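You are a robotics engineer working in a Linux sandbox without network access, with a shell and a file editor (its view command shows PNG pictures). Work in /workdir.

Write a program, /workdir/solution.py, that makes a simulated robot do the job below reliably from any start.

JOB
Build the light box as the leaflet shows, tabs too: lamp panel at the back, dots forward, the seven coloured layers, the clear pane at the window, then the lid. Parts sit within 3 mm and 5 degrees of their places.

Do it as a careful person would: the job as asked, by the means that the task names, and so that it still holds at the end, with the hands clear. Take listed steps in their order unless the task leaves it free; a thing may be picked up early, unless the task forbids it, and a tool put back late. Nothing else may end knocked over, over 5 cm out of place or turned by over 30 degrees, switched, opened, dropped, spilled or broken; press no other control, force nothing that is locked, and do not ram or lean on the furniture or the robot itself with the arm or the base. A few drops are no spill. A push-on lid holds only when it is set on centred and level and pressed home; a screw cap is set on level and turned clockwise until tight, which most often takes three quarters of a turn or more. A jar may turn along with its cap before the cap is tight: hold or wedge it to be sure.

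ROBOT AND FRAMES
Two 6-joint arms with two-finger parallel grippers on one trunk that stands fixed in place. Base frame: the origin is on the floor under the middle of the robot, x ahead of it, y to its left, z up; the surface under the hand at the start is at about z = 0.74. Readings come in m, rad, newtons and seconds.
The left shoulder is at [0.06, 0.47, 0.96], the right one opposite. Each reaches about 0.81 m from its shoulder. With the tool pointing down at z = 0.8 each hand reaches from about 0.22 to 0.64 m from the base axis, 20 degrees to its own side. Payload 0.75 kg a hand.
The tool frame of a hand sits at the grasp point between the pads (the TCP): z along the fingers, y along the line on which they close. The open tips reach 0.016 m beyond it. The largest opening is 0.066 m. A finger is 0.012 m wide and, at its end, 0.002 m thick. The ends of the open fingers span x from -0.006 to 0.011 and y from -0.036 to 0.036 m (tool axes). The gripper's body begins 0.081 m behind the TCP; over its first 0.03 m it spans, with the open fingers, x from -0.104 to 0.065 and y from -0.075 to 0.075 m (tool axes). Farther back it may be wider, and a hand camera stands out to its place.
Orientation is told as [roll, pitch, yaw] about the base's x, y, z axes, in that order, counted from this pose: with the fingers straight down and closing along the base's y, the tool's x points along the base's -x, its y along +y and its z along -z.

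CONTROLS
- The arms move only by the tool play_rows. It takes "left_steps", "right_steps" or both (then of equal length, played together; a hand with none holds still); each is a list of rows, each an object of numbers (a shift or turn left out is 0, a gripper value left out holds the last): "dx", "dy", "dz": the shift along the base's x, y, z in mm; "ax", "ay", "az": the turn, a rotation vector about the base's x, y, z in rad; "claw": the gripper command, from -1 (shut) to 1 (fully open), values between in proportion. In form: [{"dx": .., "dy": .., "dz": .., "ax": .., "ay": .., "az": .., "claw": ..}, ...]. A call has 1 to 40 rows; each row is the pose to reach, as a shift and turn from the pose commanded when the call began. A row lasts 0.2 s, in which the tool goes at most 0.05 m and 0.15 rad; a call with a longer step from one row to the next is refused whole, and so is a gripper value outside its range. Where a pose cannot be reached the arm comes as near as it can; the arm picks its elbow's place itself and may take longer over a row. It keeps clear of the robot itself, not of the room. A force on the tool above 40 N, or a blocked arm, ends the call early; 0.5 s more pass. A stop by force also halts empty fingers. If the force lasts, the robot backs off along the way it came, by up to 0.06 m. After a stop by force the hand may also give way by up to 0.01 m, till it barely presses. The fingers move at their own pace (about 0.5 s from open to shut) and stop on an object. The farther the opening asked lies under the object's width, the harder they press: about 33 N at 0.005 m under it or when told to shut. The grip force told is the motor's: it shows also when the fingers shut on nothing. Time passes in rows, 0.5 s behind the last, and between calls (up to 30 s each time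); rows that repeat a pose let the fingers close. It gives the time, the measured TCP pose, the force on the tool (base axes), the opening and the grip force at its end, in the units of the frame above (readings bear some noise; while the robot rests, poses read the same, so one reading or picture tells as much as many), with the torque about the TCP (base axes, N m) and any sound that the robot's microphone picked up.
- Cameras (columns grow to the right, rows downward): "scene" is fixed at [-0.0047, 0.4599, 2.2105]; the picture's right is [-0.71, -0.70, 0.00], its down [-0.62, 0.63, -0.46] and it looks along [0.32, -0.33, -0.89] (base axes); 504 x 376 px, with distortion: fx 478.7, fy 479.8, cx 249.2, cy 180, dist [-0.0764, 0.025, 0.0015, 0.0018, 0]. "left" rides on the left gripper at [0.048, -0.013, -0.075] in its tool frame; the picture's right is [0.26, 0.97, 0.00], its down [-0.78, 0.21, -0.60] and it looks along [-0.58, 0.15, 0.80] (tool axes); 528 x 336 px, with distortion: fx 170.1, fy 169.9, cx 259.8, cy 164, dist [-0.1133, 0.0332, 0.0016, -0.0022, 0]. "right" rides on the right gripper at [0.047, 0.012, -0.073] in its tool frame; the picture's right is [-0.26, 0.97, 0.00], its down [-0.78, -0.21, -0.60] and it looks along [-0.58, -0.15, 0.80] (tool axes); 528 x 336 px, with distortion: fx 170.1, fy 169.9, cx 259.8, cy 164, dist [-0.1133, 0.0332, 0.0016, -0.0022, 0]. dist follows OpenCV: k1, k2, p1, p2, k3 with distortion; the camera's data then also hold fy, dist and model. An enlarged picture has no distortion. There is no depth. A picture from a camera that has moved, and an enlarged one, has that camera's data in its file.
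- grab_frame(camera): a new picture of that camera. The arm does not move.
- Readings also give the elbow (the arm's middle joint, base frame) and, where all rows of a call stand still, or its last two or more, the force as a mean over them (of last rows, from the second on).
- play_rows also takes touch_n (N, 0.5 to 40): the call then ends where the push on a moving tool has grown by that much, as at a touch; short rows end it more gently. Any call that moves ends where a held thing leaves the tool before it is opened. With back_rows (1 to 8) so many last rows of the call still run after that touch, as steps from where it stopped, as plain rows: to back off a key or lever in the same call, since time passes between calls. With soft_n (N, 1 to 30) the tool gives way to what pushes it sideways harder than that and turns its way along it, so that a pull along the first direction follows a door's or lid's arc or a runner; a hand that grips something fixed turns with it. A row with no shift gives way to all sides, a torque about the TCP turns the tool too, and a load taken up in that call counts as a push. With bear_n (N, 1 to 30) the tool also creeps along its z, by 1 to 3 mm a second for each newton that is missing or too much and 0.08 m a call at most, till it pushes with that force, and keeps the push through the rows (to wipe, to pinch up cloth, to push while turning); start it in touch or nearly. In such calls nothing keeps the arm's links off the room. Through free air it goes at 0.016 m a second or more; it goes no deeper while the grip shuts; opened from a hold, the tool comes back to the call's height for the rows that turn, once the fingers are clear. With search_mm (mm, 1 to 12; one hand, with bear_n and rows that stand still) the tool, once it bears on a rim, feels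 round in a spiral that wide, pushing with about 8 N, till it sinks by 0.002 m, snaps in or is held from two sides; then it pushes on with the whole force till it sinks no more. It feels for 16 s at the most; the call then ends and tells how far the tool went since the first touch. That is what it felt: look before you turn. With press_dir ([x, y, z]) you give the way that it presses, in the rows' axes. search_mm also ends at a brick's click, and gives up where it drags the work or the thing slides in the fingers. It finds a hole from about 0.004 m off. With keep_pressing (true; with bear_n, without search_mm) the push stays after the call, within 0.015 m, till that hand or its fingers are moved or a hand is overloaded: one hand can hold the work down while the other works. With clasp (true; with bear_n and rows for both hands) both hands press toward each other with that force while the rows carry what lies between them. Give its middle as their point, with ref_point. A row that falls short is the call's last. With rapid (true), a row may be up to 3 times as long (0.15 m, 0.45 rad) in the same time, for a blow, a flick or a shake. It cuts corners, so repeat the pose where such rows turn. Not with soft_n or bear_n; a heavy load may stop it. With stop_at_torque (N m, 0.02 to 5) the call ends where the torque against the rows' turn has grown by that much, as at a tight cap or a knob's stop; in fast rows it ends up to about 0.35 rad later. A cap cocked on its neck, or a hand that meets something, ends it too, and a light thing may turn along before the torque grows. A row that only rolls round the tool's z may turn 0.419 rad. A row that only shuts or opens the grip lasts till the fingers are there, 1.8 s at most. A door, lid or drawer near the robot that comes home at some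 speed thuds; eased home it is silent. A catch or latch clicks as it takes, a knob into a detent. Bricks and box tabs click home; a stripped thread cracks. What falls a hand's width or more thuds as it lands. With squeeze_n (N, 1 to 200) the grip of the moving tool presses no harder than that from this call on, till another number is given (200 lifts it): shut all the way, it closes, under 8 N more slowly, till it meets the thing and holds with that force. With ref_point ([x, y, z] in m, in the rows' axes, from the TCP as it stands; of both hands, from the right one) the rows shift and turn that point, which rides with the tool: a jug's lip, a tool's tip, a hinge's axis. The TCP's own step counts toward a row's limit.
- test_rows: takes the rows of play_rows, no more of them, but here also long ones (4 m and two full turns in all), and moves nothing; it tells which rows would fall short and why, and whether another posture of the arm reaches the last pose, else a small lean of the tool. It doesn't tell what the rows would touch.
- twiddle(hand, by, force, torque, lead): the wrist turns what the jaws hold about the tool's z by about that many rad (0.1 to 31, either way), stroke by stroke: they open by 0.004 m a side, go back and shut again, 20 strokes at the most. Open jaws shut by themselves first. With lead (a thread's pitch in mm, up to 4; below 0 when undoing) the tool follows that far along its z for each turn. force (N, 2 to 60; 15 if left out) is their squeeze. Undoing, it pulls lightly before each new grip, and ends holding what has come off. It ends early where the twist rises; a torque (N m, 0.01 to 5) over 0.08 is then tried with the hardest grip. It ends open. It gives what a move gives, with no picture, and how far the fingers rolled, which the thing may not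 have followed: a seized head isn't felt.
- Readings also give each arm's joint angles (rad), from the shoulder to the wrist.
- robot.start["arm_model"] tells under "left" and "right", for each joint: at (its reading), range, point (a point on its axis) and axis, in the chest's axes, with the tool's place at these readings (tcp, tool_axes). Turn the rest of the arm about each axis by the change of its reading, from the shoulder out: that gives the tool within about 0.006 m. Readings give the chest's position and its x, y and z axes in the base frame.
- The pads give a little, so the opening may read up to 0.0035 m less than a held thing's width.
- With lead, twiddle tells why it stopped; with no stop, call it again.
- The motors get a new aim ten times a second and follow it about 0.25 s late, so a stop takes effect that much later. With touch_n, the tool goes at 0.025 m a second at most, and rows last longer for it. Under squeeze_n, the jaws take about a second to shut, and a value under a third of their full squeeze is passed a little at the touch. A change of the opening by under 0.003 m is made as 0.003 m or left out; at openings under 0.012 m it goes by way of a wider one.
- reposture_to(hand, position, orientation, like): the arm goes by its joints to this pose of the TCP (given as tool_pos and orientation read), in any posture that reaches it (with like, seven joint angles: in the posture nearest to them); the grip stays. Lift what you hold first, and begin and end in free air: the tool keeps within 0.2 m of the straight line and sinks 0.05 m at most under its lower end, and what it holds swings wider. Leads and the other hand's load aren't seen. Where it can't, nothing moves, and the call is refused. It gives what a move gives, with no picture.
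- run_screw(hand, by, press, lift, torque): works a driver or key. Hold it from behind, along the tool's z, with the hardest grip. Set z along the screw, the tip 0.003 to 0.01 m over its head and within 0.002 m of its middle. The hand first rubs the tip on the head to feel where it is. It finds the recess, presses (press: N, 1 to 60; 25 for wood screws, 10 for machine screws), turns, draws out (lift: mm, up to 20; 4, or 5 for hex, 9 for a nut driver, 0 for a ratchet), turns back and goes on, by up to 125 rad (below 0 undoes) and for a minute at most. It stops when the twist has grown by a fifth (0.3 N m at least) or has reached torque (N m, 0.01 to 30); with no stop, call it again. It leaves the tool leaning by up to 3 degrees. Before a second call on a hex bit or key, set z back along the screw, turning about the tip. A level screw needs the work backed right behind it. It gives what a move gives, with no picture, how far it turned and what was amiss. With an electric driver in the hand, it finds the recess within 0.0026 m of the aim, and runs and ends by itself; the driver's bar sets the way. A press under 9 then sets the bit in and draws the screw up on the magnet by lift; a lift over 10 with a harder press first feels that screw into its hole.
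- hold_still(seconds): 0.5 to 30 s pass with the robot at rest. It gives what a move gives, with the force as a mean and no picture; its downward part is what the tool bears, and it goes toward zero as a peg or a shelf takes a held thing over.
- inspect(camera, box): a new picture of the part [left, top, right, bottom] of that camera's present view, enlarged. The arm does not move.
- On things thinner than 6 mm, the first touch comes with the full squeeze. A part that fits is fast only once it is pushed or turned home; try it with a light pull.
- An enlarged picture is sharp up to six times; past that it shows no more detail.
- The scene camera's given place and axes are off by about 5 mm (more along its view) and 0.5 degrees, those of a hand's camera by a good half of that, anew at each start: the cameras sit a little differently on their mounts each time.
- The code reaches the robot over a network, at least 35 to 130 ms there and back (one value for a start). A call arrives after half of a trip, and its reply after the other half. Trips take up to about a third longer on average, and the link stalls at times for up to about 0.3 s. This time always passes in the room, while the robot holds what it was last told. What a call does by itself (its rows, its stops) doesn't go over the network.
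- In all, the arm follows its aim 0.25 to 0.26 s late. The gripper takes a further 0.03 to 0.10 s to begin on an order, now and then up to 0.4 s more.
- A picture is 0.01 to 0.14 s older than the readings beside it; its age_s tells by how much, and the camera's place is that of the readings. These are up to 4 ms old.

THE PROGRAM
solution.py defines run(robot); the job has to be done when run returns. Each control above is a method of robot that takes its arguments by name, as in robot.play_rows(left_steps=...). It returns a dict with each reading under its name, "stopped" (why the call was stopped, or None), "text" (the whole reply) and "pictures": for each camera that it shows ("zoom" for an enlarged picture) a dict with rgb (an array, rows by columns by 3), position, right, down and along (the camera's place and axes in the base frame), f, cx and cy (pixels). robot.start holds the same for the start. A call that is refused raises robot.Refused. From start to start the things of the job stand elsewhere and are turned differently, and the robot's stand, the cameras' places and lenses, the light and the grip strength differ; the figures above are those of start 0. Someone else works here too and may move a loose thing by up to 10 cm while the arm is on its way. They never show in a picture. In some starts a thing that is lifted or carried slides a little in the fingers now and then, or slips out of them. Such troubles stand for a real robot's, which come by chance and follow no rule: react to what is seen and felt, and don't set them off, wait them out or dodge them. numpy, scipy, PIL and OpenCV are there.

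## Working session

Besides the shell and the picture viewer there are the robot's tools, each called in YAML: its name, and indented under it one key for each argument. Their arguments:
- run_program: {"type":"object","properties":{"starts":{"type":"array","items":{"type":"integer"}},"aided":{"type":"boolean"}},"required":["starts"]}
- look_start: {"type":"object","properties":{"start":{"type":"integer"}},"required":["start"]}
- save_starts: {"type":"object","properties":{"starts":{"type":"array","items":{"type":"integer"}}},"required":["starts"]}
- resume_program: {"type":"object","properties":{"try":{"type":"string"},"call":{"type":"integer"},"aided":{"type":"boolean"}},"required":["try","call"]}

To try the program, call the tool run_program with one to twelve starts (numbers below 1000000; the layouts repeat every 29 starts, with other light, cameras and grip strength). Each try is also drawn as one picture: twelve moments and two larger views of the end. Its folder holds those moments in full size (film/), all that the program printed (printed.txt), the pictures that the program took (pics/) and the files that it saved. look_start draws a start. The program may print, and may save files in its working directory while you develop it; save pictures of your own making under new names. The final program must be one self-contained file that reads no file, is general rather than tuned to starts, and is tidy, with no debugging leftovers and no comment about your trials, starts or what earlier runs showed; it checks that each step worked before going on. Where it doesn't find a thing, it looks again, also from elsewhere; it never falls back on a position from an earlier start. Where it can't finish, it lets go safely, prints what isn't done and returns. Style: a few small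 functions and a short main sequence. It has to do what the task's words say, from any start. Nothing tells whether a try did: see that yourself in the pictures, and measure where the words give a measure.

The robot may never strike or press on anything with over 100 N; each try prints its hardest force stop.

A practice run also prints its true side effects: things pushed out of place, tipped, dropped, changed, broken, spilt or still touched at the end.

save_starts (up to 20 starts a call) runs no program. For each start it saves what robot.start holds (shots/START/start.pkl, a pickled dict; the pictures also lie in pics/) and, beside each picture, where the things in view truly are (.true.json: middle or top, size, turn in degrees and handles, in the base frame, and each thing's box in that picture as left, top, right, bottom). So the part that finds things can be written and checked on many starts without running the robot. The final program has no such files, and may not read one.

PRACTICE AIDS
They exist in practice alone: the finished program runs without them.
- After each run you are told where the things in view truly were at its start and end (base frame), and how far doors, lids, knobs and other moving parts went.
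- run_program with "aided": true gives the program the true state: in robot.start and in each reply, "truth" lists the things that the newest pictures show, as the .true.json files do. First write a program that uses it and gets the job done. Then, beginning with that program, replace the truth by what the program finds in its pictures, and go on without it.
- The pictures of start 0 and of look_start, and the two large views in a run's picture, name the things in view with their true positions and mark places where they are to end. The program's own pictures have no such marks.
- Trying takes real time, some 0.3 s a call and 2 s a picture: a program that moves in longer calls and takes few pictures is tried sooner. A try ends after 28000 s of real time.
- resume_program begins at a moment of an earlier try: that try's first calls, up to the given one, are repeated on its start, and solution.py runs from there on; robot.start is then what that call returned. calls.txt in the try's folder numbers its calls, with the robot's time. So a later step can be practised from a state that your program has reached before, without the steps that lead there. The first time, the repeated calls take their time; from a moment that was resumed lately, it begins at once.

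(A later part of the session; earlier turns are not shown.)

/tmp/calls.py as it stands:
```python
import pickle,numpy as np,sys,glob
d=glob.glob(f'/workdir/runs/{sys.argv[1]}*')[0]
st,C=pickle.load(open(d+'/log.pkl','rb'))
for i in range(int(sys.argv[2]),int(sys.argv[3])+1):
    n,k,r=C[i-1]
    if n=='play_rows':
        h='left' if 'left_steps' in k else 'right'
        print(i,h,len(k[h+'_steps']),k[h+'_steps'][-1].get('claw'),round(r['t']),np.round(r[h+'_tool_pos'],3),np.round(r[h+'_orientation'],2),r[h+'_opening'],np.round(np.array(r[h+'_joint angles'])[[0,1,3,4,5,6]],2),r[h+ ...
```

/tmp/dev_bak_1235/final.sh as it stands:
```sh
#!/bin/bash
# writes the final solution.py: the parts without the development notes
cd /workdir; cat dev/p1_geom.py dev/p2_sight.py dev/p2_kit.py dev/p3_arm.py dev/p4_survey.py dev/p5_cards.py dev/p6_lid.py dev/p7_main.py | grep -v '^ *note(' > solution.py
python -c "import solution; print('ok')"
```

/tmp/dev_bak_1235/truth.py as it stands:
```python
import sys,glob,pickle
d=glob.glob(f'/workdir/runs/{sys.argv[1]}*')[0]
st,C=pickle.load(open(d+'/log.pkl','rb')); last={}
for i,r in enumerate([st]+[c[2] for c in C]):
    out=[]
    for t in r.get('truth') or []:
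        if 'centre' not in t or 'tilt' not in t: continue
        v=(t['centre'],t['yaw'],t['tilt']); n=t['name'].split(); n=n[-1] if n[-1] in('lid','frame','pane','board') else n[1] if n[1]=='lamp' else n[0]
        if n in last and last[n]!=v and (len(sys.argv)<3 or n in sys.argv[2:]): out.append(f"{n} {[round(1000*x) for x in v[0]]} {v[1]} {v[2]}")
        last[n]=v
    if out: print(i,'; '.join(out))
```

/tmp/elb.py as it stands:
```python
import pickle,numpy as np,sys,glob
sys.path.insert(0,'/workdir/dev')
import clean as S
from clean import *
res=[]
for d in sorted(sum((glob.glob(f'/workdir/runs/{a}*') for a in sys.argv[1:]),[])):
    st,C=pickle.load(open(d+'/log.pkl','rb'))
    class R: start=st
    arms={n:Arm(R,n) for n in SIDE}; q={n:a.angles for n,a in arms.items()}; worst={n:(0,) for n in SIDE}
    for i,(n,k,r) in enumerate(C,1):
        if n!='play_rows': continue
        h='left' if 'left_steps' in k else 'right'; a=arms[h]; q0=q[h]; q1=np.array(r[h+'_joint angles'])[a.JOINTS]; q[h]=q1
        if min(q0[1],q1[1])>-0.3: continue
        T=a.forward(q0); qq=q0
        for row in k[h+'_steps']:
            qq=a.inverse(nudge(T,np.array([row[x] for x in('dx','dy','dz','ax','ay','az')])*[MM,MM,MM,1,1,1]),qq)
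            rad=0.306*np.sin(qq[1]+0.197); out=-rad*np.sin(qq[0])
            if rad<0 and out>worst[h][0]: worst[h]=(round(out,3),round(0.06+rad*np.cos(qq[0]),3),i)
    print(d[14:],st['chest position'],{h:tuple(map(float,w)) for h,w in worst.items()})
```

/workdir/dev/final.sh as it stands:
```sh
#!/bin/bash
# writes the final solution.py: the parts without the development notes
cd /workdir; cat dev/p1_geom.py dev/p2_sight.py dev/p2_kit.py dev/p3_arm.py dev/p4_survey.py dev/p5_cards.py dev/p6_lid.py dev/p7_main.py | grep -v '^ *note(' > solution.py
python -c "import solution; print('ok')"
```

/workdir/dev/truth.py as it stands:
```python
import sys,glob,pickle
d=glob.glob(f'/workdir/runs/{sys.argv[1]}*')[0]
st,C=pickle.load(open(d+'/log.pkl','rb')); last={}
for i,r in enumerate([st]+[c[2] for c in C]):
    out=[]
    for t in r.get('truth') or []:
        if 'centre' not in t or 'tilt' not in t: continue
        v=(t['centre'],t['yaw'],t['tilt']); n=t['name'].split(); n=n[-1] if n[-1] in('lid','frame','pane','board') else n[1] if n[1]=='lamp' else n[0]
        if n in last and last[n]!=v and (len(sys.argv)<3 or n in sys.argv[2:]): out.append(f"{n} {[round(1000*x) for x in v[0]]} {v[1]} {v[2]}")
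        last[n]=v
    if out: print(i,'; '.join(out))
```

run_program:
  starts: [174,175,181,183,187,190]
  aided: true

```text
start 174: the program ran to its end; ended at 722 s after 491 calls; force stops 0; side effects: none; picture: runs/034_start174/film.png
truly, at the start (base frame, m): clear pane middle [0.432, -0.175, 0.801], turned -90.0 degrees; purple landscape layer middle [0.492, 0.235, 0.801], turned -90.0 degrees; blue landscape layer middle [0.465, -0.175, 0.801], turned -90.0 degrees; teal landscape layer middle [0.452, 0.235, 0.801], turned -90.0 degrees; green landscape layer middle [0.502, -0.175, 0.801], turned -90.0 degrees; yellow landscape layer middle [0.572, 0.235, 0.801], turned -90.0 degrees; orange landscape layer middle [0.532, 0.235, 0.801], turned -90.0 degrees; pink landscape layer middle [0.537, -0.175, 0.801], turned -90.0 degrees; white lamp panel middle [0.612, 0.235, 0.801], turned -90.0 degrees; wooden light box lid middle [0.66, -0.15, 0.776], turned 75.0 degrees; white light box frame middle [0.495, 0.03, 0.794], turned -90.0 degrees; slate project board middle [0.565, 0.03, 0.755], turned -90.0 degrees
truly, at the end (base frame, m): clear pane middle [0.451, 0.03, 0.809], turned -90.0 degrees; purple landscape layer middle [0.462, 0.03, 0.809], turned -90.0 degrees; blue landscape layer middle [0.473, 0.03, 0.809], turned -90.0 degrees; teal landscape layer middle [0.484, 0.03, 0.809], turned -90.0 degrees; green landscape layer middle [0.495, 0.03, 0.809], turned -90.0 degrees; yellow landscape layer middle [0.506, 0.03, 0.809], turned -90.0 degrees; orange landscape layer middle [0.517, 0.03, 0.809], turned -90.0 degrees; pink landscape layer middle [0.528, 0.03, 0.809], turned -89.0 degrees; white lamp panel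 middle [0.539, 0.029, 0.809], turned -90.0 degrees; wooden light box lid middle [0.495, 0.031, 0.861], turned 90.0 degrees
Trouble: fuzz at 215 card 5 track<bring<ease_in<insert_card
Trouble: fuzz at 243 card 5 track<bring<ease_in<insert_card
Trouble: fuzz at 258 card 5 track<bring<hand_over
Trouble: the left camera does not show the frame where it should be
Trouble: the left camera does not show the frame where it should be
The light box is built.
cpu 86 t 721.9 calls 491 pics 208

start 175: the program ran to its end; ended at 681 s after 494 calls; force stops 0; side effects: none; picture: runs/034_start175/film.png
truly, at the start (base frame, m): clear pane middle [0.432, -0.175, 0.801], turned -90.0 degrees; purple landscape layer middle [0.492, 0.235, 0.801], turned -90.0 degrees; blue landscape layer middle [0.465, -0.175, 0.801], turned -90.0 degrees; teal landscape layer middle [0.452, 0.235, 0.801], turned -90.0 degrees; green landscape layer middle [0.502, -0.175, 0.801], turned -90.0 degrees; yellow landscape layer middle [0.572, 0.235, 0.801], turned -90.0 degrees; orange landscape layer middle [0.532, 0.235, 0.801], turned -90.0 degrees; pink landscape layer middle [0.537, -0.175, 0.801], turned -90.0 degrees; white lamp panel middle [0.612, 0.235, 0.801], turned -90.0 degrees; wooden light box lid middle [0.635, -0.175, 0.776], turned -90.0 degrees; white light box frame middle [0.495, 0.03, 0.794], turned -90.0 degrees; slate project board middle [0.565, 0.03, 0.755], turned -90.0 degrees; teal box lid flap middle [0.6, 0.914, 0.741], turned to 0.0 degrees (shut 90.0, open 0.0)
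truly, at the end (base frame, m): clear pane middle [0.451, 0.03, 0.809], turned -90.0 degrees; purple landscape layer middle [0.461, 0.03, 0.809], turned -90.0 degrees; teal landscape layer middle [0.484, 0.029, 0.809], turned -90.0 degrees; wooden light box lid middle [0.494, 0.031, 0.861], turned -90.0 degrees
truly, parts that move: teal box lid flap turns from 90 (shut) to 0 (open) degrees: 0 at the start, 0 to 0 on the way, 0 at the end
Trouble: fuzz at 31 card 0 track<bring<insert_card
Trouble: fuzz at 134 card 2 sits<check_seat
Trouble: fuzz at 150 card 2 overview<find_cards<survey
Trouble: fuzz at 160 card 2 overview<find_cards<survey
Trouble: fuzz at 416 card 9 pick_lid<_run_code
Trouble: fuzz at 441 card 9 pick_lid<_run_code
The light box is built.
cpu 85 t 681.4 calls 494 pics 211

start 181: the program ran to its end; ended at 741 s after 528 calls; force stops 0; side effects: none; picture: runs/034_start181/film.png
truly, at the start (base frame, m): clear pane middle [0.432, -0.175, 0.801], turned -90.0 degrees; purple landscape layer middle [0.492, 0.235, 0.801], turned -90.0 degrees; blue landscape layer middle [0.465, -0.175, 0.801], turned -90.0 degrees; teal landscape layer middle [0.452, 0.235, 0.801], turned -90.0 degrees; green landscape layer middle [0.502, -0.175, 0.801], turned -90.0 degrees; yellow landscape layer middle [0.572, 0.235, 0.801], turned -90.0 degrees; orange landscape layer middle [0.532, 0.235, 0.801], turned -90.0 degrees; pink landscape layer middle [0.537, -0.175, 0.801], turned -90.0 degrees; white lamp panel middle [0.612, 0.235, 0.801], turned -90.0 degrees; wooden light box lid middle [0.657, -0.121, 0.776], turned -178.0 degrees; white light box frame middle [0.495, 0.03, 0.794], turned -90.0 degrees; slate project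 board middle [0.565, 0.03, 0.755], turned -90.0 degrees
truly, at the end (base frame, m): clear pane middle [0.451, 0.029, 0.809], turned -91.0 degrees; purple landscape layer middle [0.463, 0.028, 0.809], turned -91.0 degrees; blue landscape layer middle [0.473, 0.028, 0.809], turned -91.0 degrees; teal landscape layer middle [0.484, 0.028, 0.809], turned -91.0 degrees; green landscape layer middle [0.495, 0.028, 0.809], turned -91.0 degrees; yellow landscape layer middle [0.506, 0.028, 0.809], turned -91.0 degrees; orange landscape layer middle [0.517, 0.028, 0.809], turned -91.0 degrees; white lamp panel middle [0.54, 0.027, 0.809], turned -91.0 degrees; wooden light box lid middle [0.495, 0.028, 0.861], turned -91.0 degrees
Trouble: fuzz at 35 card 0 track<bring<ease_in<insert_card
Trouble: fuzz at 91 card 1 track<bring<ease_in<insert_card
Trouble: fuzz at 191 card 3 track<bring<insert_card
Trouble: fuzz at 401 card 8 sits<check_seat
Trouble: fuzz at 421 card 9 overview<find_lid<pick_lid
Trouble: fuzz at 457 card 9 track<bring<ease_in<put_lid_on
Trouble: fuzz at 473 card 9 track<bring<put_lid_on
The light box is built.
cpu 90 t 740.7 calls 528 pics 215

start 183: the program ran to its end; ended at 721 s after 493 calls; force stops 0; side effects: none; picture: runs/034_start183/film.png
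truly, at the start (base frame, m): clear pane middle [0.432, -0.175, 0.801], turned -90.0 degrees; purple landscape layer middle [0.492, 0.235, 0.801], turned -90.0 degrees; blue landscape layer middle [0.465, -0.175, 0.801], turned -90.0 degrees; teal landscape layer middle [0.452, 0.235, 0.801], turned -90.0 degrees; green landscape layer middle [0.502, -0.175, 0.801], turned -90.0 degrees; yellow landscape layer middle [0.572, 0.235, 0.801], turned -90.0 degrees; orange landscape layer middle [0.532, 0.235, 0.801], turned -90.0 degrees; pink landscape layer middle [0.537, -0.175, 0.801], turned -90.0 degrees; white lamp panel middle [0.612, 0.235, 0.801], turned -90.0 degrees; wooden light box lid middle [0.623, -0.169, 0.776], turned -81.0 degrees; white light box frame middle [0.495, 0.03, 0.794], turned -90.0 degrees; teal box lid flap middle [0.6, 0.914, 0.741], turned to 0.0 degrees (shut 90.0, open 0.0)
truly, at the end (base frame, m): clear pane middle [0.451, 0.029, 0.809], turned -90.0 degrees; purple landscape layer middle [0.462, 0.03, 0.809], turned -90.0 degrees; blue landscape layer middle [0.473, 0.03, 0.809], turned -90.0 degrees; teal landscape layer middle [0.484, 0.03, 0.809], turned -90.0 degrees; yellow landscape layer middle [0.506, 0.03, 0.809], turned -90.0 degrees; orange landscape layer middle [0.517, 0.03, 0.809], turned -90.0 degrees; white lamp panel middle [0.539, 0.031, 0.809], turned -90.0 degrees; wooden light box lid middle [0.495, 0.029, 0.861], turned -90.0 degrees
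truly, parts that move: teal box lid flap turns from 90 (shut) to 0 (open) degrees: 0 at the start, 0 to 0 on the way, 0 at the end
Trouble: fuzz at 100 card 2 track<bring<ease_in<insert_card
Trouble: fuzz at 153 card 3 track<bring<ease_in<insert_card
Trouble: fuzz at 177 card 3 track<hand_over
Trouble: fuzz at 230 card 4 track<bring<ease_in<insert_card
Trouble: fuzz at 443 card 9 track<bring<put_lid_on
Trouble: fuzz at 458 card 9 track<bring<put_lid_on
The light box is built.
cpu 89 t 720.9 calls 493 pics 202

start 187: the program ran to its end; ended at 639 s after 457 calls; force stops 0; side effects: none; picture: runs/034_start187/film.png
truly, at the start (base frame, m): clear pane middle [0.432, -0.175, 0.801], turned -90.0 degrees; purple landscape layer middle [0.492, 0.235, 0.801], turned -90.0 degrees; blue landscape layer middle [0.465, -0.175, 0.801], turned -90.0 degrees; teal landscape layer middle [0.452, 0.235, 0.801], turned -90.0 degrees; green landscape layer middle [0.502, -0.175, 0.801], turned -90.0 degrees; yellow landscape layer middle [0.572, 0.235, 0.801], turned -90.0 degrees; orange landscape layer middle [0.532, 0.235, 0.801], turned -90.0 degrees; pink landscape layer middle [0.537, -0.175, 0.801], turned -90.0 degrees; white lamp panel middle [0.612, 0.235, 0.801], turned -90.0 degrees; wooden light box lid middle [0.658, -0.136, 0.776], turned 101.0 degrees; white light box frame middle [0.495, 0.03, 0.794], turned -90.0 degrees; teal box lid flap middle [0.6, 0.914, 0.741], turned to 0.0 degrees (shut 90.0, open 0.0); slate project board middle [0.565, 0.03, 0.755], turned -90.0 degrees
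truly, at the end (base frame, m): clear pane middle [0.451, 0.031, 0.809], turned -90.0 degrees; purple landscape layer middle [0.462, 0.03, 0.809], turned -90.0 degrees; teal landscape layer middle [0.484, 0.03, 0.809], turned -90.0 degrees; wooden light box lid middle [0.495, 0.031, 0.861], turned 90.0 degrees
truly, parts that move: teal box lid flap turns from 90 (shut) to 0 (open) degrees: 0 at the start, 0 to 0 on the way, 0 at the end
Trouble: fuzz at 35 card 0 track<bring<ease_in<insert_card
Trouble: fuzz at 92 card 1 track<bring<ease_in<insert_card
Trouble: fuzz at 190 card 3 check_rack<pick_card
Trouble: fuzz at 242 card 4 check_rack<pick_card
The light box is built.
cpu 75 t 639.4 calls 457 pics 192

start 190: the program ran to its end; ended at 830 s after 562 calls; force stops 0; side effects: none; picture: runs/034_start190/film.png
truly, at the start (base frame, m): clear pane middle [0.432, -0.175, 0.801], turned -90.0 degrees; purple landscape layer middle [0.492, 0.235, 0.801], turned -90.0 degrees; blue landscape layer middle [0.465, -0.175, 0.801], turned -90.0 degrees; teal landscape layer middle [0.452, 0.235, 0.801], turned -90.0 degrees; green landscape layer middle [0.502, -0.175, 0.801], turned -90.0 degrees; yellow landscape layer middle [0.572, 0.235, 0.801], turned -90.0 degrees; orange landscape layer middle [0.532, 0.235, 0.801], turned -90.0 degrees; pink landscape layer middle [0.537, -0.175, 0.801], turned -90.0 degrees; white lamp panel middle [0.612, 0.235, 0.801], turned -90.0 degrees; wooden light box lid middle [0.667, -0.171, 0.776], turned -63.0 degrees; white light box frame middle [0.495, 0.03, 0.794], turned -90.0 degrees; slate project board middle [0.565, 0.03, 0.755], turned -90.0 degrees
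truly, at the end (base frame, m): clear pane middle [0.451, 0.03, 0.809], turned -90.0 degrees; purple landscape layer middle [0.462, 0.03, 0.809], turned -90.0 degrees; blue landscape layer middle [0.473, 0.03, 0.809], turned -90.0 degrees; teal landscape layer middle [0.484, 0.03, 0.809], turned -90.0 degrees; green landscape layer middle [0.494, 0.03, 0.809], turned -90.0 degrees; yellow landscape layer middle [0.506, 0.03, 0.809], turned -90.0 degrees; orange landscape layer middle [0.517, 0.03, 0.809], turned -90.0 degrees; white lamp panel middle [0.539, 0.029, 0.809], turned -90.0 degrees; wooden light box lid middle [0.495, 0.03, 0.861], turned -90.0 degrees
Trouble: fuzz at 33 card 0 track<bring<ease_in<insert_card
Trouble: fuzz at 68 card 0 track<bring<insert_card
Trouble: fuzz at 83 card 0 track<bring<hand_over
Trouble: fuzz at 117 card 0 track<bring<insert_card
Trouble: fuzz at 456 card 9 overview<find_lid<pick_lid
Trouble: fuzz at 481 card 9 pick_lid<_run_code
Trouble: fuzz at 503 card 9 pick_lid<_run_code
The light box is built.
cpu 96 t 829.9 calls 562 pics 239
```

```bash
cd /workdir; python /tmp/elb.py 034; for d in runs/034*; do echo $d; grep calib $d/notes.txt | head -4 | tr '\n' ';'; echo; done; python dev/bias.py 034 | tail -3; python dev/bias.py 032 033 | tail -2; awk -F'[][]' '$2>=240 && $2<=330' runs/034_start174/notes.txt | cut -c1-150
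```

```text
034_start174 [-0.0001, 0.0001, 0.96] {'left': (0.046, -0.015, 442.0), 'right': (0.059, -0.025, 452.0)}
034_start175 [-0.0, -0.0001, 0.9599] {'left': (0.046, -0.007, 411.0), 'right': (0.047, -0.006, 412.0)}
034_start181 [-0.0002, 0.0001, 0.9599] {'left': (0.047, -0.014, 422.0), 'right': (0.047, -0.003, 425.0)}
034_start183 [-0.0, 0.0, 0.9601] {'left': (0.043, -0.008, 430.0), 'right': (0.046, 0.002, 431.0)}
034_start187 [0.0001, 0.0001, 0.9599] {'left': (0.045, -0.008, 427.0), 'right': (0.039, -0.007, 428.0)}
034_start190 [0.0, -0.0001, 0.96] {'left': (0.054, -0.015, 457.0), 'right': (0.045, -0.007, 523.0)}
runs/034_start174
[3] calib left [-2.7  0.4  2.2] 1.0;[7] calib right [-1.4  0.   0.8] 1.0;[221] calib right [-0. -0.  0.] 1.0;[249] calib right [ 0.  0. -0.] 1.0;
runs/034_start175
[4] calib left [-2.4  1.7  0.5] 0.92;[8] calib right [-0.3 -1.6 -1.7] 1.0;[37] calib right [ 0.  0. -0.] 1.0;[138] calib left [-0. -0.  0.] 0.92;
runs/034_start181
[3] calib left [-2.7  1.8  3.1] 0.86;[6] calib right [-1.9  1.   0.4] 0.72;[41] calib right [-0.  0. -0.] 0.72;[95] calib left [ 0. -0. -0.] 0.86;
runs/034_start183
[3] calib left [ 4.6  0.3 -2.8] 0.86;[6] calib right [ 1.8 -1.9 -3.1] 0.72;[106] calib right [ 0.  -0.  -0.1] 0.72;[159] calib right [-0. -0.  0.] 0.72;
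runs/034_start187
[4] calib left [-0.4 -0.4 -4.5] 0.9;[7] calib right [-4.9  0.2  5. ] 1.0;[41] calib right [-0. -0.  0.] 1.0;[96] calib left [ 0. -0. -0.] 0.94;
runs/034_start190
[3] calib left [-1.3 -3.5 -1.8] 0.84;[6] calib right [ 3.4 -2.  -2.9] 1.0;[39] calib right [ 0.   0.  -0.1] 1.0;[72] calib left [ 0.1 -0.  -0.2] 0.84;
034_start190 8 [ 0.27  0.69 -0.53] [0.52 0.76 0.56]
left 81 [ 0.44 -0.02 -0.56] [0.71 0.35 0.38]
right 67 [ 0.26 -0.19 -0.37] [0.38 0.32 0.37]
left 199 [ 0.2  -0.12 -0.47] [0.5  0.33 0.38]
right 171 [ 0.15 -0.32 -0.27] [0.45 0.31 0.36]
[240] held teal  [ 1.2  1.5 93.6 -0.8 -4.3  4.1] [-0.   0.1  0.3 -1.2  0.9  9.8] [0.67, 0.98] [0.87, 0.88]
[243] TROUBLE fuzz at 243 card 5 track<bring<ease_in<insert_card
[249] calib right [ 0.  0. -0.] 1.0
[251] find frame 1.08/0.91 0.68/0.39 0.71/0.29
[251]   at [508.8  52.9 742.9  25.3  -0.   62.3]
[252] frame left [510.7  41.6 748.    0.    0.   66.9] 0.91
[255] grip teal  True [  8.2   2.9 -11.5 -16.3 -28.9 -14.5] [0.92, 0.91, 0.46, 0.51, 0.55, 0.39, 0.3, 0.38, 0.39, 0.33]
[258] TROUBLE fuzz at 258 card 5 track<bring<hand_over
[264] calib right [ 0.  0. -0.] 1.0
[265] find frame 1.16/0.90 0.85/0.30 0.84/0.26
[265]   at [502.9  24.3 749.6  -0.3  -3.3  -5.3]
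[266] frame scene [502.6  23.9 748.   -0.   -0.   -5.4] 0.89
[269] grip teal  False [ -6.    4.2  -1.5 -30.3 -38.7 -10.2] [0.9, 0.5, 0.44, 0.46, 0.37, 0.33, 0.31, 0.4, 0.19, 0.24]
[271]   poor left hand 1 [  3.7  17.5  29.3 -12.1 -61.8   3.7] 0.48
[271]   poor left hand 1 [  7.6  19.8  30.4 -13.8 -43.1   4.8] 0.45
[271]   poor left hand 2.5 [-2.3 28.6 34.2 -3.7 -7.  54.7] 0.31
[271]   poor left hand 2.5 [ -0.8  33.7  41.1 -13.7 -57.5  42.8] 0.4
[271]   poor left hand 6 [ -2.5  58.6  68.7 -14.1  -2.9 -70. ] 0.38
[271]   poor left hand 6 [  7.8  55.8  61.   -6.9 -23.3 -52.9] 0.37
[271] TROUBLE the left camera does not show the frame where it should be
[277] calib right [-0. -0.  0.] 1.0
[278] find frame 1.17/0.92 0.85/0.30 0.80/0.23
[278]   at [502.6  24.5 749.   -0.2  -3.7  -7.5]
[279] frame scene [502.8  24.  748.   -0.    0.   -5.4] 0.9
[282] grip teal  False [ -6.4   2.2  -1.8 -10.7 -32.4 -15. ] [0.9, 0.86, 0.5, 0.48, 0.4, 0.4, 0.37, 0.25, 0.33, 0.29]
[284]   poor left hand 1 [  7.6  12.3  25.9  -6.6 -36.2  18.1] 0.47
[284]   poor left hand 1 [  6.   14.5  28.8  -2.9 -37.9  22.6] 0.44
[284]   poor left hand 2.5 [  2.6  42.7  42.7 -31.8 -42.9 -56.6] 0.37
[284]   poor left hand 2.5 [  4.7  45.1  48.  -27.6 -65.  -58.2] 0.39
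[284]   poor left hand 6 [ 4.7 38.7 52.  -4.6  3.4 21.7] 0.47
[284]   poor left hand 6 [ 3.9 38.5 51.9 -7.2 -0.5 21.6] 0.47
[284] TROUBLE the left camera does not show the frame where it should be
[290] calib right [-0.  0. -0.] 1.0
[292] find frame 1.08/0.89 0.70/0.38 0.72/0.27
[292]   at [509.2  53.1 743.1  25.5   0.6  63. ]
[293] frame left [511.3  42.5 748.    0.    0.   68.6] 0.91
[296] grip teal  True [  7.9   3.5 -13.  -19.2 -13.3 -19.4] [0.87, 0.44, 0.49, 0.45, 0.48, 0.46, 0.42, 0.44, 0.25, 0.33]
[299] held teal  [ 19.8   6.9 143.6   2.3 -83.2  22.5] [ 7.3  0.5 -7.5  1.5  5.3 12.2] [0.76, 0.87] [0.89, 0.87]
[303] held teal  [ 21.7   2.4 140.4 -11.4 -79.2  27.9] [ 8.5  1.2 -2.1  1.7 -5.5  3.9] [0.73, 0.87] [0.87, 0.86]
[306] held teal  [ 22.    1.  139.9 -25.3 -78.8  26.3] [  9.3   1.3  -0.9   2.7 -18.3   3.9] [0.69, 0.86] [0.88, 0.86]
[309] held teal  [ 22.1  -1.9 140.1 -44.7 -77.1  21.8] [  9.2   1.7   0.9   7.1 -37.    4.4] [0.64, 0.83] [0.88, 0.87]
[312] held teal  [ 22.1  -1.6 140.1 -43.8 -76.7  21.4] [  9.    1.7   0.8   7.5 -35.2   4.4] [0.73, 0.85] [0.86, 0.86]
[320] held teal  [  0.9 -14.8 132.3  42.8   1.8   7. ] [  3.4  -0.4  -5.1  -8.  -48.7  -5.9] [0.95, 0.95] [0.9, 0.87]
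[324] held teal  [-3.5 -0.8 90.7 -2.2  1.1  5.5] [  4.6  -0.2  -4.5  -4.7 -50.7  -7.1] [0.83, 0.98] [0.86, 0.86]
[327] held teal  [ 0.1 -0.1 93.2  1.   0.9 -2.9] [  4.4  -0.2  -4.6  -0.2 -48.1  -2.7] [0.88, 0.99] [0.85, 0.87]
[330] held teal  [-0.6 -0.7 76.1  3.2 -7.   2.2] [  4.7  -0.2  -4.4   3.6 -53.9  -8. ] [0.77, 0.99] [0.84, 0.86]
```

```bash
cd /workdir; OLD=1 python dev/replay.py 034_start174 271 284 | tail -3; python /tmp/calls.py 034_start174 264 272;  python dev/truth.py 034_start174 teal | awk '$1>235 && $1<300'
```

```text
Trouble: fuzz at 258 card 5 track<bring<hand_over
Trouble: the left camera does not show the frame where it should be
Trouble: the left camera does not show the frame where it should be
267 right 14 1.0 375 [ 0.35  -0.003  0.955] [-0.02 -0.85  0.13] 0.0659 [ 1.27  0.49  1.46 -0.93  1.03  1.59] [0.1179, -0.2849, 1.197] 
268 left 23 None 380 [0.491 0.136 0.996] [-0.07 -0.86 -1.53] 0.001 [ 0.39  0.46  1.38  0.9   1.14 -1.49] [0.2311, 0.3989, 1.203] 
270 left 6 None 383 [0.487 0.075 0.974] [-0.   -0.84 -1.6 ] 0.001 [ 0.52  0.55  1.29  0.87  1.04 -1.44] [0.24, 0.367, 1.1849] 
272 left 4 None 386 [0.487 0.074 1.008] [-0.01 -0.84 -1.59] 0.001 [ 0.52  0.52  1.21  0.83  1.11 -1.35] [0.2349, 0.37, 1.1898] 
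238 teal [485, 32, 903] -90.0 0
241 teal [483, 30, 885] -90.0 0
244 teal [483, 29, 981] -90.0 0
245 teal [324, 444, 960] 28.0 31
246 teal [323, 445, 960] 28.0 31
247 teal [323, 445, 959] 28.0 31
250 teal [397, 159, 1036] -13.0 29
253 teal [397, 158, 1036] -13.0 29
254 teal [500, 100, 984] -87.0 4
256 teal [496, 28, 952] -89.0 5
259 teal [494, 28, 981] -90.0 4
260 teal [332, 432, 958] 22.0 32
261 teal [332, 433, 958] 22.0 32
262 teal [332, 433, 957] 22.0 32
263 teal [331, 433, 957] 22.0 32
268 teal [495, 74, 976] -91.0 3
270 teal [490, 13, 953] -92.0 4
272 teal [489, 12, 988] -92.0 4
273 teal [334, 428, 961] 21.0 32
274 teal [333, 428, 960] 21.0 32
275 teal [333, 428, 960] 22.0 32
276 teal [333, 429, 960] 22.0 32
280 teal [332, 429, 960] 22.0 32
281 teal [500, 77, 974] -91.0 3
283 teal [490, 13, 954] -92.0 5
285 teal [490, 12, 987] -92.0 4
286 teal [334, 430, 960] 22.0 31
287 teal [334, 430, 960] 22.0 32
288 teal [333, 431, 960] 22.0 32
291 teal [397, 159, 1034] -14.0 30
294 teal [397, 158, 1034] -14.0 30
295 teal [497, 98, 983] -87.0 3
297 teal [499, 28, 952] -88.0 5
```

View /tmp/a.png

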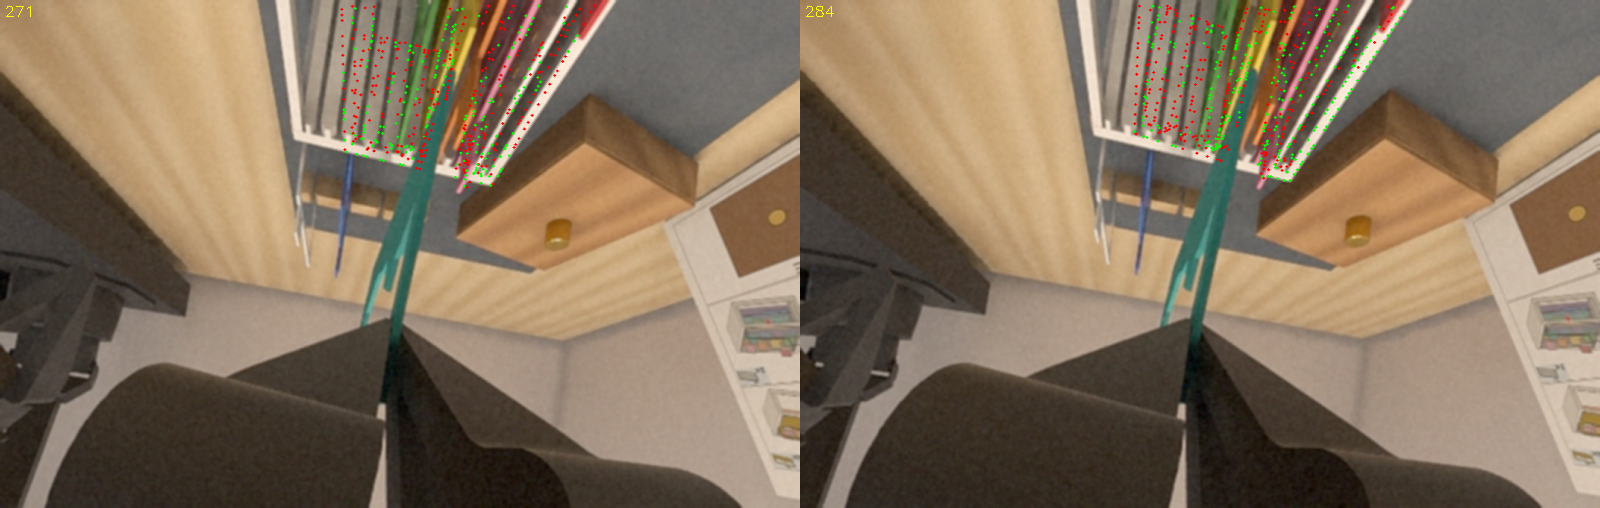

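```bash
cd /workdir; dev/final.sh; rm -rf /tmp/dev_bak_1400; cp -r dev /tmp/dev_bak_1400; grep -n "note(\|truth\|open(" solution.py; awk 'length>120' solution.py; wc -l solution.py; python -m pyflakes solution.py 2>&1 | head
```

```text
ok
1105 solution.py
python3.13: No module named pyflakes
```

run_program:
  starts: [20,21,22,23,24,25,26,27,28,49]

```text
start 20: the program ran to its end; ended at 529 s after 378 calls; force stops 0; side effects: none; picture: runs/035_start20/film.png
truly, at the start (base frame, m): clear pane middle [0.432, -0.175, 0.801], turned -90.0 degrees; purple landscape layer middle [0.492, 0.235, 0.801], turned -90.0 degrees; blue landscape layer middle [0.465, -0.175, 0.801], turned -90.0 degrees; teal landscape layer middle [0.452, 0.235, 0.801], turned -90.0 degrees; green landscape layer middle [0.502, -0.175, 0.801], turned -90.0 degrees; yellow landscape layer middle [0.572, 0.235, 0.801], turned -90.0 degrees; orange landscape layer middle [0.532, 0.235, 0.801], turned -90.0 degrees; pink landscape layer middle [0.537, -0.175, 0.801], turned -90.0 degrees; white lamp panel middle [0.612, 0.235, 0.801], turned -90.0 degrees; wooden light box lid middle [0.682, -0.199, 0.776], turned -88.0 degrees; white light box frame middle [0.495, 0.03, 0.794], turned -90.0 degrees; slate project board middle [0.565, 0.03, 0.755], turned -90.0 degrees; teal box lid flap middle [0.6, 0.914, 0.741], turned to 0.0 degrees (shut 90.0, open 0.0)
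truly, at the end (base frame, m): clear pane middle [0.451, 0.03, 0.809], turned -90.0 degrees; purple landscape layer middle [0.462, 0.03, 0.809], turned -90.0 degrees; teal landscape layer middle [0.484, 0.03, 0.809], turned -90.0 degrees; orange landscape layer middle [0.517, 0.03, 0.809], turned -90.0 degrees; wooden light box lid middle [0.495, 0.03, 0.861], turned -90.0 degrees
truly, parts that move: teal box lid flap turns from 90 (shut) to 0 (open) degrees: 0 at the start, 0 to 0 on the way, 0 at the end
The light box is built.

start 21: the program ran to its end; ended at 516 s after 359 calls; force stops 0; side effects: none; picture: runs/035_start21/film.png
truly, at the start (base frame, m): clear pane middle [0.432, -0.175, 0.801], turned -90.0 degrees; purple landscape layer middle [0.492, 0.235, 0.801], turned -90.0 degrees; blue landscape layer middle [0.465, -0.175, 0.801], turned -90.0 degrees; teal landscape layer middle [0.452, 0.235, 0.801], turned -90.0 degrees; green landscape layer middle [0.502, -0.175, 0.801], turned -90.0 degrees; yellow landscape layer middle [0.572, 0.235, 0.801], turned -90.0 degrees; orange landscape layer middle [0.532, 0.235, 0.801], turned -90.0 degrees; pink landscape layer middle [0.537, -0.175, 0.801], turned -90.0 degrees; white lamp panel middle [0.612, 0.235, 0.801], turned -90.0 degrees; wooden light box lid middle [0.667, -0.106, 0.776], turned -99.0 degrees; white light box frame middle [0.495, 0.03, 0.794], turned -90.0 degrees; slate project board middle [0.565, 0.03, 0.755], turned -90.0 degrees
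truly, at the end (base frame, m): clear pane middle [0.45, 0.03, 0.809], turned -90.0 degrees; purple landscape layer middle [0.462, 0.03, 0.809], turned -90.0 degrees; blue landscape layer middle [0.472, 0.03, 0.809], turned -90.0 degrees; teal landscape layer middle [0.484, 0.031, 0.809], turned -90.0 degrees; green landscape layer middle [0.495, 0.03, 0.809], turned -90.0 degrees; yellow landscape layer middle [0.506, 0.031, 0.809], turned -90.0 degrees; orange landscape layer middle [0.517, 0.03, 0.809], turned -90.0 degrees; white lamp panel middle [0.539, 0.03, 0.809], turned -90.0 degrees; wooden light box lid middle [0.495, 0.03, 0.861], turned -91.0 degrees
The light box is built.

start 22: the program ran to its end; ended at 609 s after 447 calls; force stops 0; side effects: none; picture: runs/035_start22/film.png
truly, at the start (base frame, m): clear pane middle [0.432, -0.275, 0.801], turned -90.0 degrees; purple landscape layer middle [0.492, 0.135, 0.801], turned -90.0 degrees; blue landscape layer middle [0.465, -0.275, 0.801], turned -90.0 degrees; teal landscape layer middle [0.452, 0.135, 0.801], turned -90.0 degrees; green landscape layer middle [0.502, -0.275, 0.801], turned -90.0 degrees; yellow landscape layer middle [0.572, 0.135, 0.801], turned -90.0 degrees; orange landscape layer middle [0.532, 0.135, 0.801], turned -90.0 degrees; pink landscape layer middle [0.537, -0.275, 0.801], turned -90.0 degrees; white lamp panel middle [0.612, 0.135, 0.801], turned -90.0 degrees; wooden light box lid middle [0.648, -0.235, 0.776], turned -80.0 degrees; teal box lid flap middle [0.6, 0.814, 0.741], turned to 0.0 degrees (shut 90.0, open 0.0); teal box lid middle [0.6, 0.909, 0.741], turned to 0.0 degrees (shut 90.0, open 0.0); white light box frame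 middle [0.495, -0.07, 0.794], turned -90.0 degrees; teal box right back ear middle [0.491, 1.008, 0.741], turned to 0.0 degrees (shut 90.0, open 0.0)
truly, at the end (base frame, m): clear pane middle [0.451, -0.07, 0.809], turned -90.0 degrees; purple landscape layer middle [0.462, -0.07, 0.809], turned -90.0 degrees; teal landscape layer middle [0.484, -0.07, 0.809], turned -90.0 degrees; yellow landscape layer middle [0.506, -0.069, 0.809], turned -90.0 degrees; orange landscape layer middle [0.517, -0.07, 0.809], turned -90.0 degrees; wooden light box lid middle [0.495, -0.07, 0.861], turned -90.0 degrees
truly, parts that move: teal box lid flap turns from 90 (shut) to 0 (open) degrees: 0 at the start, 0 to 0 on the way, 0 at the end; teal box lid turns from 90 (shut) to 0 (open) degrees: 0 at the start, 0 to 0 on the way, 0 at the end; teal box right back ear turns from 90 (shut) to 0 (open) degrees: 0 at the start, 0 to 0 on the way, 0 at the end
The light box is built.

start 23: the program ran to its end; ended at 541 s after 374 calls; force stops 0; side effects: none; picture: runs/035_start23/film.png
truly, at the start (base frame, m): clear pane middle [0.432, -0.175, 0.801], turned -90.0 degrees; purple landscape layer middle [0.492, 0.235, 0.801], turned -90.0 degrees; blue landscape layer middle [0.465, -0.175, 0.801], turned -90.0 degrees; teal landscape layer middle [0.452, 0.235, 0.801], turned -90.0 degrees; green landscape layer middle [0.502, -0.175, 0.801], turned -90.0 degrees; yellow landscape layer middle [0.572, 0.235, 0.801], turned -90.0 degrees; orange landscape layer middle [0.532, 0.235, 0.801], turned -90.0 degrees; pink landscape layer middle [0.537, -0.175, 0.801], turned -90.0 degrees; white lamp panel middle [0.612, 0.235, 0.801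], turned -90.0 degrees; wooden light box lid middle [0.659, -0.136, 0.776], turned 174.0 degrees; white light box frame middle [0.495, 0.03, 0.794], turned -90.0 degrees; slate project board middle [0.565, 0.03, 0.755], turned -90.0 degrees
truly, at the end (base frame, m): clear pane middle [0.451, 0.03, 0.809], turned -90.0 degrees; purple landscape layer middle [0.462, 0.03, 0.809], turned -90.0 degrees; teal landscape layer middle [0.484, 0.03, 0.809], turned -90.0 degrees; orange landscape layer middle [0.517, 0.03, 0.809], turned -90.0 degrees; wooden light box lid middle [0.496, 0.029, 0.861], turned -90.0 degrees
The light box is built.

start 24: the program ran to its end; ended at 425 s after 312 calls; force stops 0; side effects: none; picture: runs/035_start24/film.png
truly, at the start (base frame, m): clear pane middle [0.432, -0.175, 0.801], turned -90.0 degrees; purple landscape layer middle [0.492, 0.235, 0.801], turned -90.0 degrees; blue landscape layer middle [0.465, -0.175, 0.801], turned -90.0 degrees; teal landscape layer middle [0.452, 0.235, 0.801], turned -90.0 degrees; green landscape layer middle [0.502, -0.175, 0.801], turned -90.0 degrees; yellow landscape layer middle [0.572, 0.235, 0.801], turned -90.0 degrees; orange landscape layer middle [0.532, 0.235, 0.801], turned -90.0 degrees; pink landscape layer middle [0.537, -0.175, 0.801], turned -90.0 degrees; white lamp panel middle [0.612, 0.235, 0.801], turned -90.0 degrees; wooden light box lid middle [0.665, -0.161, 0.776], turned 123.0 degrees; white light box frame middle [0.495, 0.03, 0.794], turned -90.0 degrees; teal box lid flap middle [0.6, 0.914, 0.741], turned to 0.0 degrees (shut 90.0, open 0.0); slate project board middle [0.565, 0.03, 0.755], turned -90.0 degrees
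truly, at the end (base frame, m): clear pane middle [0.431, -0.175, 0.801], turned -90.0 degrees; purple landscape layer middle [0.493, 0.235, 0.801], turned -90.0 degrees; blue landscape layer middle [0.465, -0.175, 0.801], turned -90.0 degrees; teal landscape layer middle [0.45, 0.235, 0.801], turned -90.0 degrees; green landscape layer middle [0.28, -0.426, 0.741], turned 7.0 degrees; yellow landscape layer middle [0.506, 0.03, 0.809], turned -90.0 degrees; orange landscape layer middle [0.517, 0.031, 0.809], turned -90.0 degrees; pink landscape layer middle [0.528, 0.03, 0.809], turned -90.0 degrees; white lamp panel middle [0.539, 0.031, 0.809], turned -90.0 degrees; wooden light box lid middle [0.665, -0.161, 0.776], turned 123.0 degrees
truly, parts that move: teal box lid flap turns from 90 (shut) to 0 (open) degrees: 0 at the start, 0 to 0 on the way, 0 at the end
Trouble: the green layer is not where the hand should hold it
Trouble: the green layer is not where the hand should hold it
Trouble: the right arm was stopped: stopped in row 3 (right hand): the held thing left the tool; the commanded pose is now the measured one
Trouble: the green layer is not to be seen
Trouble: the green layer is not to be seen
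Trouble: the green layer is not to be seen
Trouble: the green layer is not to be seen
Trouble: the green layer is not to be seen
Trouble: the green layer is not to be seen
Trouble: the green layer is not to be seen
Not in place: green layer, teal layer, blue layer, purple layer, clear pane, lid

start 25: the program ran to its end; ended at 624 s after 438 calls; force stops 0; side effects: none; picture: runs/035_start25/film.png
truly, at the start (base frame, m): clear pane middle [0.432, -0.175, 0.801], turned -90.0 degrees; purple landscape layer middle [0.492, 0.235, 0.801], turned -90.0 degrees; blue landscape layer middle [0.465, -0.175, 0.801], turned -90.0 degrees; teal landscape layer middle [0.452, 0.235, 0.801], turned -90.0 degrees; green landscape layer middle [0.502, -0.175, 0.801], turned -90.0 degrees; yellow landscape layer middle [0.572, 0.235, 0.801], turned -90.0 degrees; orange landscape layer middle [0.532, 0.235, 0.801], turned -90.0 degrees; pink landscape layer middle [0.537, -0.175, 0.801], turned -90.0 degrees; white lamp panel middle [0.612, 0.235, 0.801], turned -90.0 degrees; wooden light box lid middle [0.669, -0.182, 0.776], turned 104.0 degrees; white light box frame middle [0.495, 0.03, 0.794], turned -90.0 degrees; slate project board middle [0.565, 0.03, 0.755], turned -90.0 degrees; teal box lid flap middle [0.6, 0.914, 0.741], turned to 0.0 degrees (shut 90.0, open 0.0)
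truly, at the end (base frame, m): clear pane middle [0.451, 0.03, 0.809], turned -90.0 degrees; purple landscape layer middle [0.462, 0.03, 0.809], turned -90.0 degrees; teal landscape layer middle [0.483, 0.03, 0.809], turned -90.0 degrees; wooden light box lid middle [0.494, 0.03, 0.861], turned 90.0 degrees
truly, parts that move: teal box lid flap turns from 90 (shut) to 0 (open) degrees: 0 at the start, 0 to 0 on the way, 0 at the end
Trouble: the left arm was stopped: stopped in row 5 (left hand): the held thing left the tool; the commanded pose is now the measured one
The light box is built.

start 26: the program ran to its end; ended at 588 s after 424 calls; force stops 0; side effects: none; picture: runs/035_start26/film.png
truly, at the start (base frame, m): clear pane middle [0.432, -0.175, 0.801], turned -90.0 degrees; purple landscape layer middle [0.492, 0.235, 0.801], turned -90.0 degrees; blue landscape layer middle [0.465, -0.175, 0.801], turned -90.0 degrees; teal landscape layer middle [0.452, 0.235, 0.801], turned -90.0 degrees; green landscape layer middle [0.502, -0.175, 0.801], turned -90.0 degrees; yellow landscape layer middle [0.572, 0.235, 0.801], turned -90.0 degrees; orange landscape layer middle [0.532, 0.235, 0.801], turned -90.0 degrees; pink landscape layer middle [0.537, -0.175, 0.801], turned -90.0 degrees; white lamp panel middle [0.612, 0.235, 0.801], turned -90.0 degrees; wooden light box lid middle [0.647, -0.149, 0.776], turned 152.0 degrees; white light box frame middle [0.495, 0.03, 0.794], turned -90.0 degrees; slate project board middle [0.565, 0.03, 0.755], turned -90.0 degrees; teal box lid flap middle [0.6, 0.914, 0.741], turned to 0.0 degrees (shut 90.0, open 0.0)
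truly, at the end (base frame, m): clear pane middle [0.451, 0.03, 0.809], turned -90.0 degrees; purple landscape layer middle [0.462, 0.031, 0.809], turned -90.0 degrees; teal landscape layer middle [0.484, 0.03, 0.809], turned -90.0 degrees; wooden light box lid middle [0.495, 0.029, 0.861], turned 90.0 degrees
truly, parts that move: teal box lid flap turns from 90 (shut) to 0 (open) degrees: 0 at the start, 0 to 0 on the way, 0 at the end
The light box is built.

start 27: the program ran to its end; ended at 567 s after 385 calls; force stops 0; side effects: none; picture: runs/035_start27/film.png
truly, at the start (base frame, m): clear pane middle [0.432, -0.175, 0.801], turned -90.0 degrees; purple landscape layer middle [0.492, 0.235, 0.801], turned -90.0 degrees; blue landscape layer middle [0.465, -0.175, 0.801], turned -90.0 degrees; teal landscape layer middle [0.452, 0.235, 0.801], turned -90.0 degrees; green landscape layer middle [0.502, -0.175, 0.801], turned -90.0 degrees; yellow landscape layer middle [0.572, 0.235, 0.801], turned -90.0 degrees; orange landscape layer middle [0.532, 0.235, 0.801], turned -90.0 degrees; pink landscape layer middle [0.537, -0.175, 0.801], turned -90.0 degrees; white lamp panel middle [0.612, 0.235, 0.801], turned -90.0 degrees; wooden light box lid middle [0.661, -0.109, 0.776], turned 111.0 degrees; white light box frame middle [0.495, 0.03, 0.794], turned -90.0 degrees; slate project board middle [0.565, 0.03, 0.755], turned -90.0 degrees
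truly, at the end (base frame, m): clear pane middle [0.451, 0.03, 0.809], turned -90.0 degrees; purple landscape layer middle [0.462, 0.03, 0.809], turned -90.0 degrees; blue landscape layer middle [0.473, 0.03, 0.809], turned -90.0 degrees; teal landscape layer middle [0.484, 0.03, 0.809], turned -90.0 degrees; green landscape layer middle [0.495, 0.03, 0.809], turned -90.0 degrees; yellow landscape layer middle [0.506, 0.03, 0.809], turned -90.0 degrees; orange landscape layer middle [0.516, 0.03, 0.809], turned -90.0 degrees; pink landscape layer middle [0.527, 0.03, 0.809], turned -90.0 degrees; white lamp panel middle [0.539, 0.029, 0.809], turned -90.0 degrees; wooden light box lid middle [0.495, 0.031, 0.861], turned 90.0 degrees
The light box is built.

start 28: the program ran to its end; ended at 502 s after 361 calls; force stops 0; side effects: none; picture: runs/035_start28/film.png
truly, at the start (base frame, m): clear pane middle [0.432, -0.175, 0.801], turned -90.0 degrees; purple landscape layer middle [0.492, 0.235, 0.801], turned -90.0 degrees; blue landscape layer middle [0.465, -0.175, 0.801], turned -90.0 degrees; teal landscape layer middle [0.452, 0.235, 0.801], turned -90.0 degrees; green landscape layer middle [0.502, -0.175, 0.801], turned -90.0 degrees; yellow landscape layer middle [0.572, 0.235, 0.801], turned -90.0 degrees; orange landscape layer middle [0.532, 0.235, 0.801], turned -90.0 degrees; pink landscape layer middle [0.537, -0.175, 0.801], turned -90.0 degrees; white lamp panel middle [0.612, 0.235, 0.801], turned -90.0 degrees; wooden light box lid middle [0.668, -0.156, 0.776], turned 95.0 degrees; white light box frame middle [0.495, 0.03, 0.794], turned -90.0 degrees; slate project board middle [0.565, 0.03, 0.755], turned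 -90.0 degrees
truly, at the end (base frame, m): clear pane middle [0.451, 0.03, 0.809], turned -90.0 degrees; purple landscape layer middle [0.462, 0.031, 0.809], turned -90.0 degrees; blue landscape layer middle [0.472, 0.03, 0.809], turned -90.0 degrees; teal landscape layer middle [0.484, 0.03, 0.809], turned -90.0 degrees; green landscape layer middle [0.495, 0.03, 0.809], turned -90.0 degrees; yellow landscape layer middle [0.506, 0.03, 0.809], turned -90.0 degrees; orange landscape layer middle [0.517, 0.03, 0.809], turned -90.0 degrees; pink landscape layer middle [0.528, 0.03, 0.809], turned -90.0 degrees; white lamp panel middle [0.539, 0.03, 0.809], turned -90.0 degrees; wooden light box lid middle [0.494, 0.031, 0.861], turned 90.0 degrees
The light box is built.

start 49: the program ran to its end; ended at 513 s after 362 calls; force stops 0; side effects: none; picture: runs/035_start49/film.png
truly, at the start (base frame, m): clear pane middle [0.432, -0.175, 0.801], turned -90.0 degrees; purple landscape layer middle [0.492, 0.235, 0.801], turned -90.0 degrees; blue landscape layer middle [0.465, -0.175, 0.801], turned -90.0 degrees; teal landscape layer middle [0.452, 0.235, 0.801], turned -90.0 degrees; green landscape layer middle [0.502, -0.175, 0.801], turned -90.0 degrees; yellow landscape layer middle [0.572, 0.235, 0.801], turned -90.0 degrees; orange landscape layer middle [0.532, 0.235, 0.801], turned -90.0 degrees; pink landscape layer middle [0.537, -0.175, 0.801], turned -90.0 degrees; white lamp panel middle [0.612, 0.235, 0.801], turned -90.0 degrees; wooden light box lid middle [0.682, -0.199, 0.776], turned -88.0 degrees; white light box frame middle [0.495, 0.03, 0.794], turned -90.0 degrees; slate project board middle [0.565,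 0.03, 0.755], turned -90.0 degrees
truly, at the end (base frame, m): clear pane middle [0.451, 0.03, 0.809], turned -90.0 degrees; purple landscape layer middle [0.462, 0.03, 0.809], turned -90.0 degrees; teal landscape layer middle [0.484, 0.03, 0.809], turned -90.0 degrees; yellow landscape layer middle [0.506, 0.031, 0.809], turned -90.0 degrees; orange landscape layer middle [0.517, 0.03, 0.809], turned -90.0 degrees; wooden light box lid middle [0.494, 0.031, 0.861], turned -90.0 degrees
The light box is built.
```

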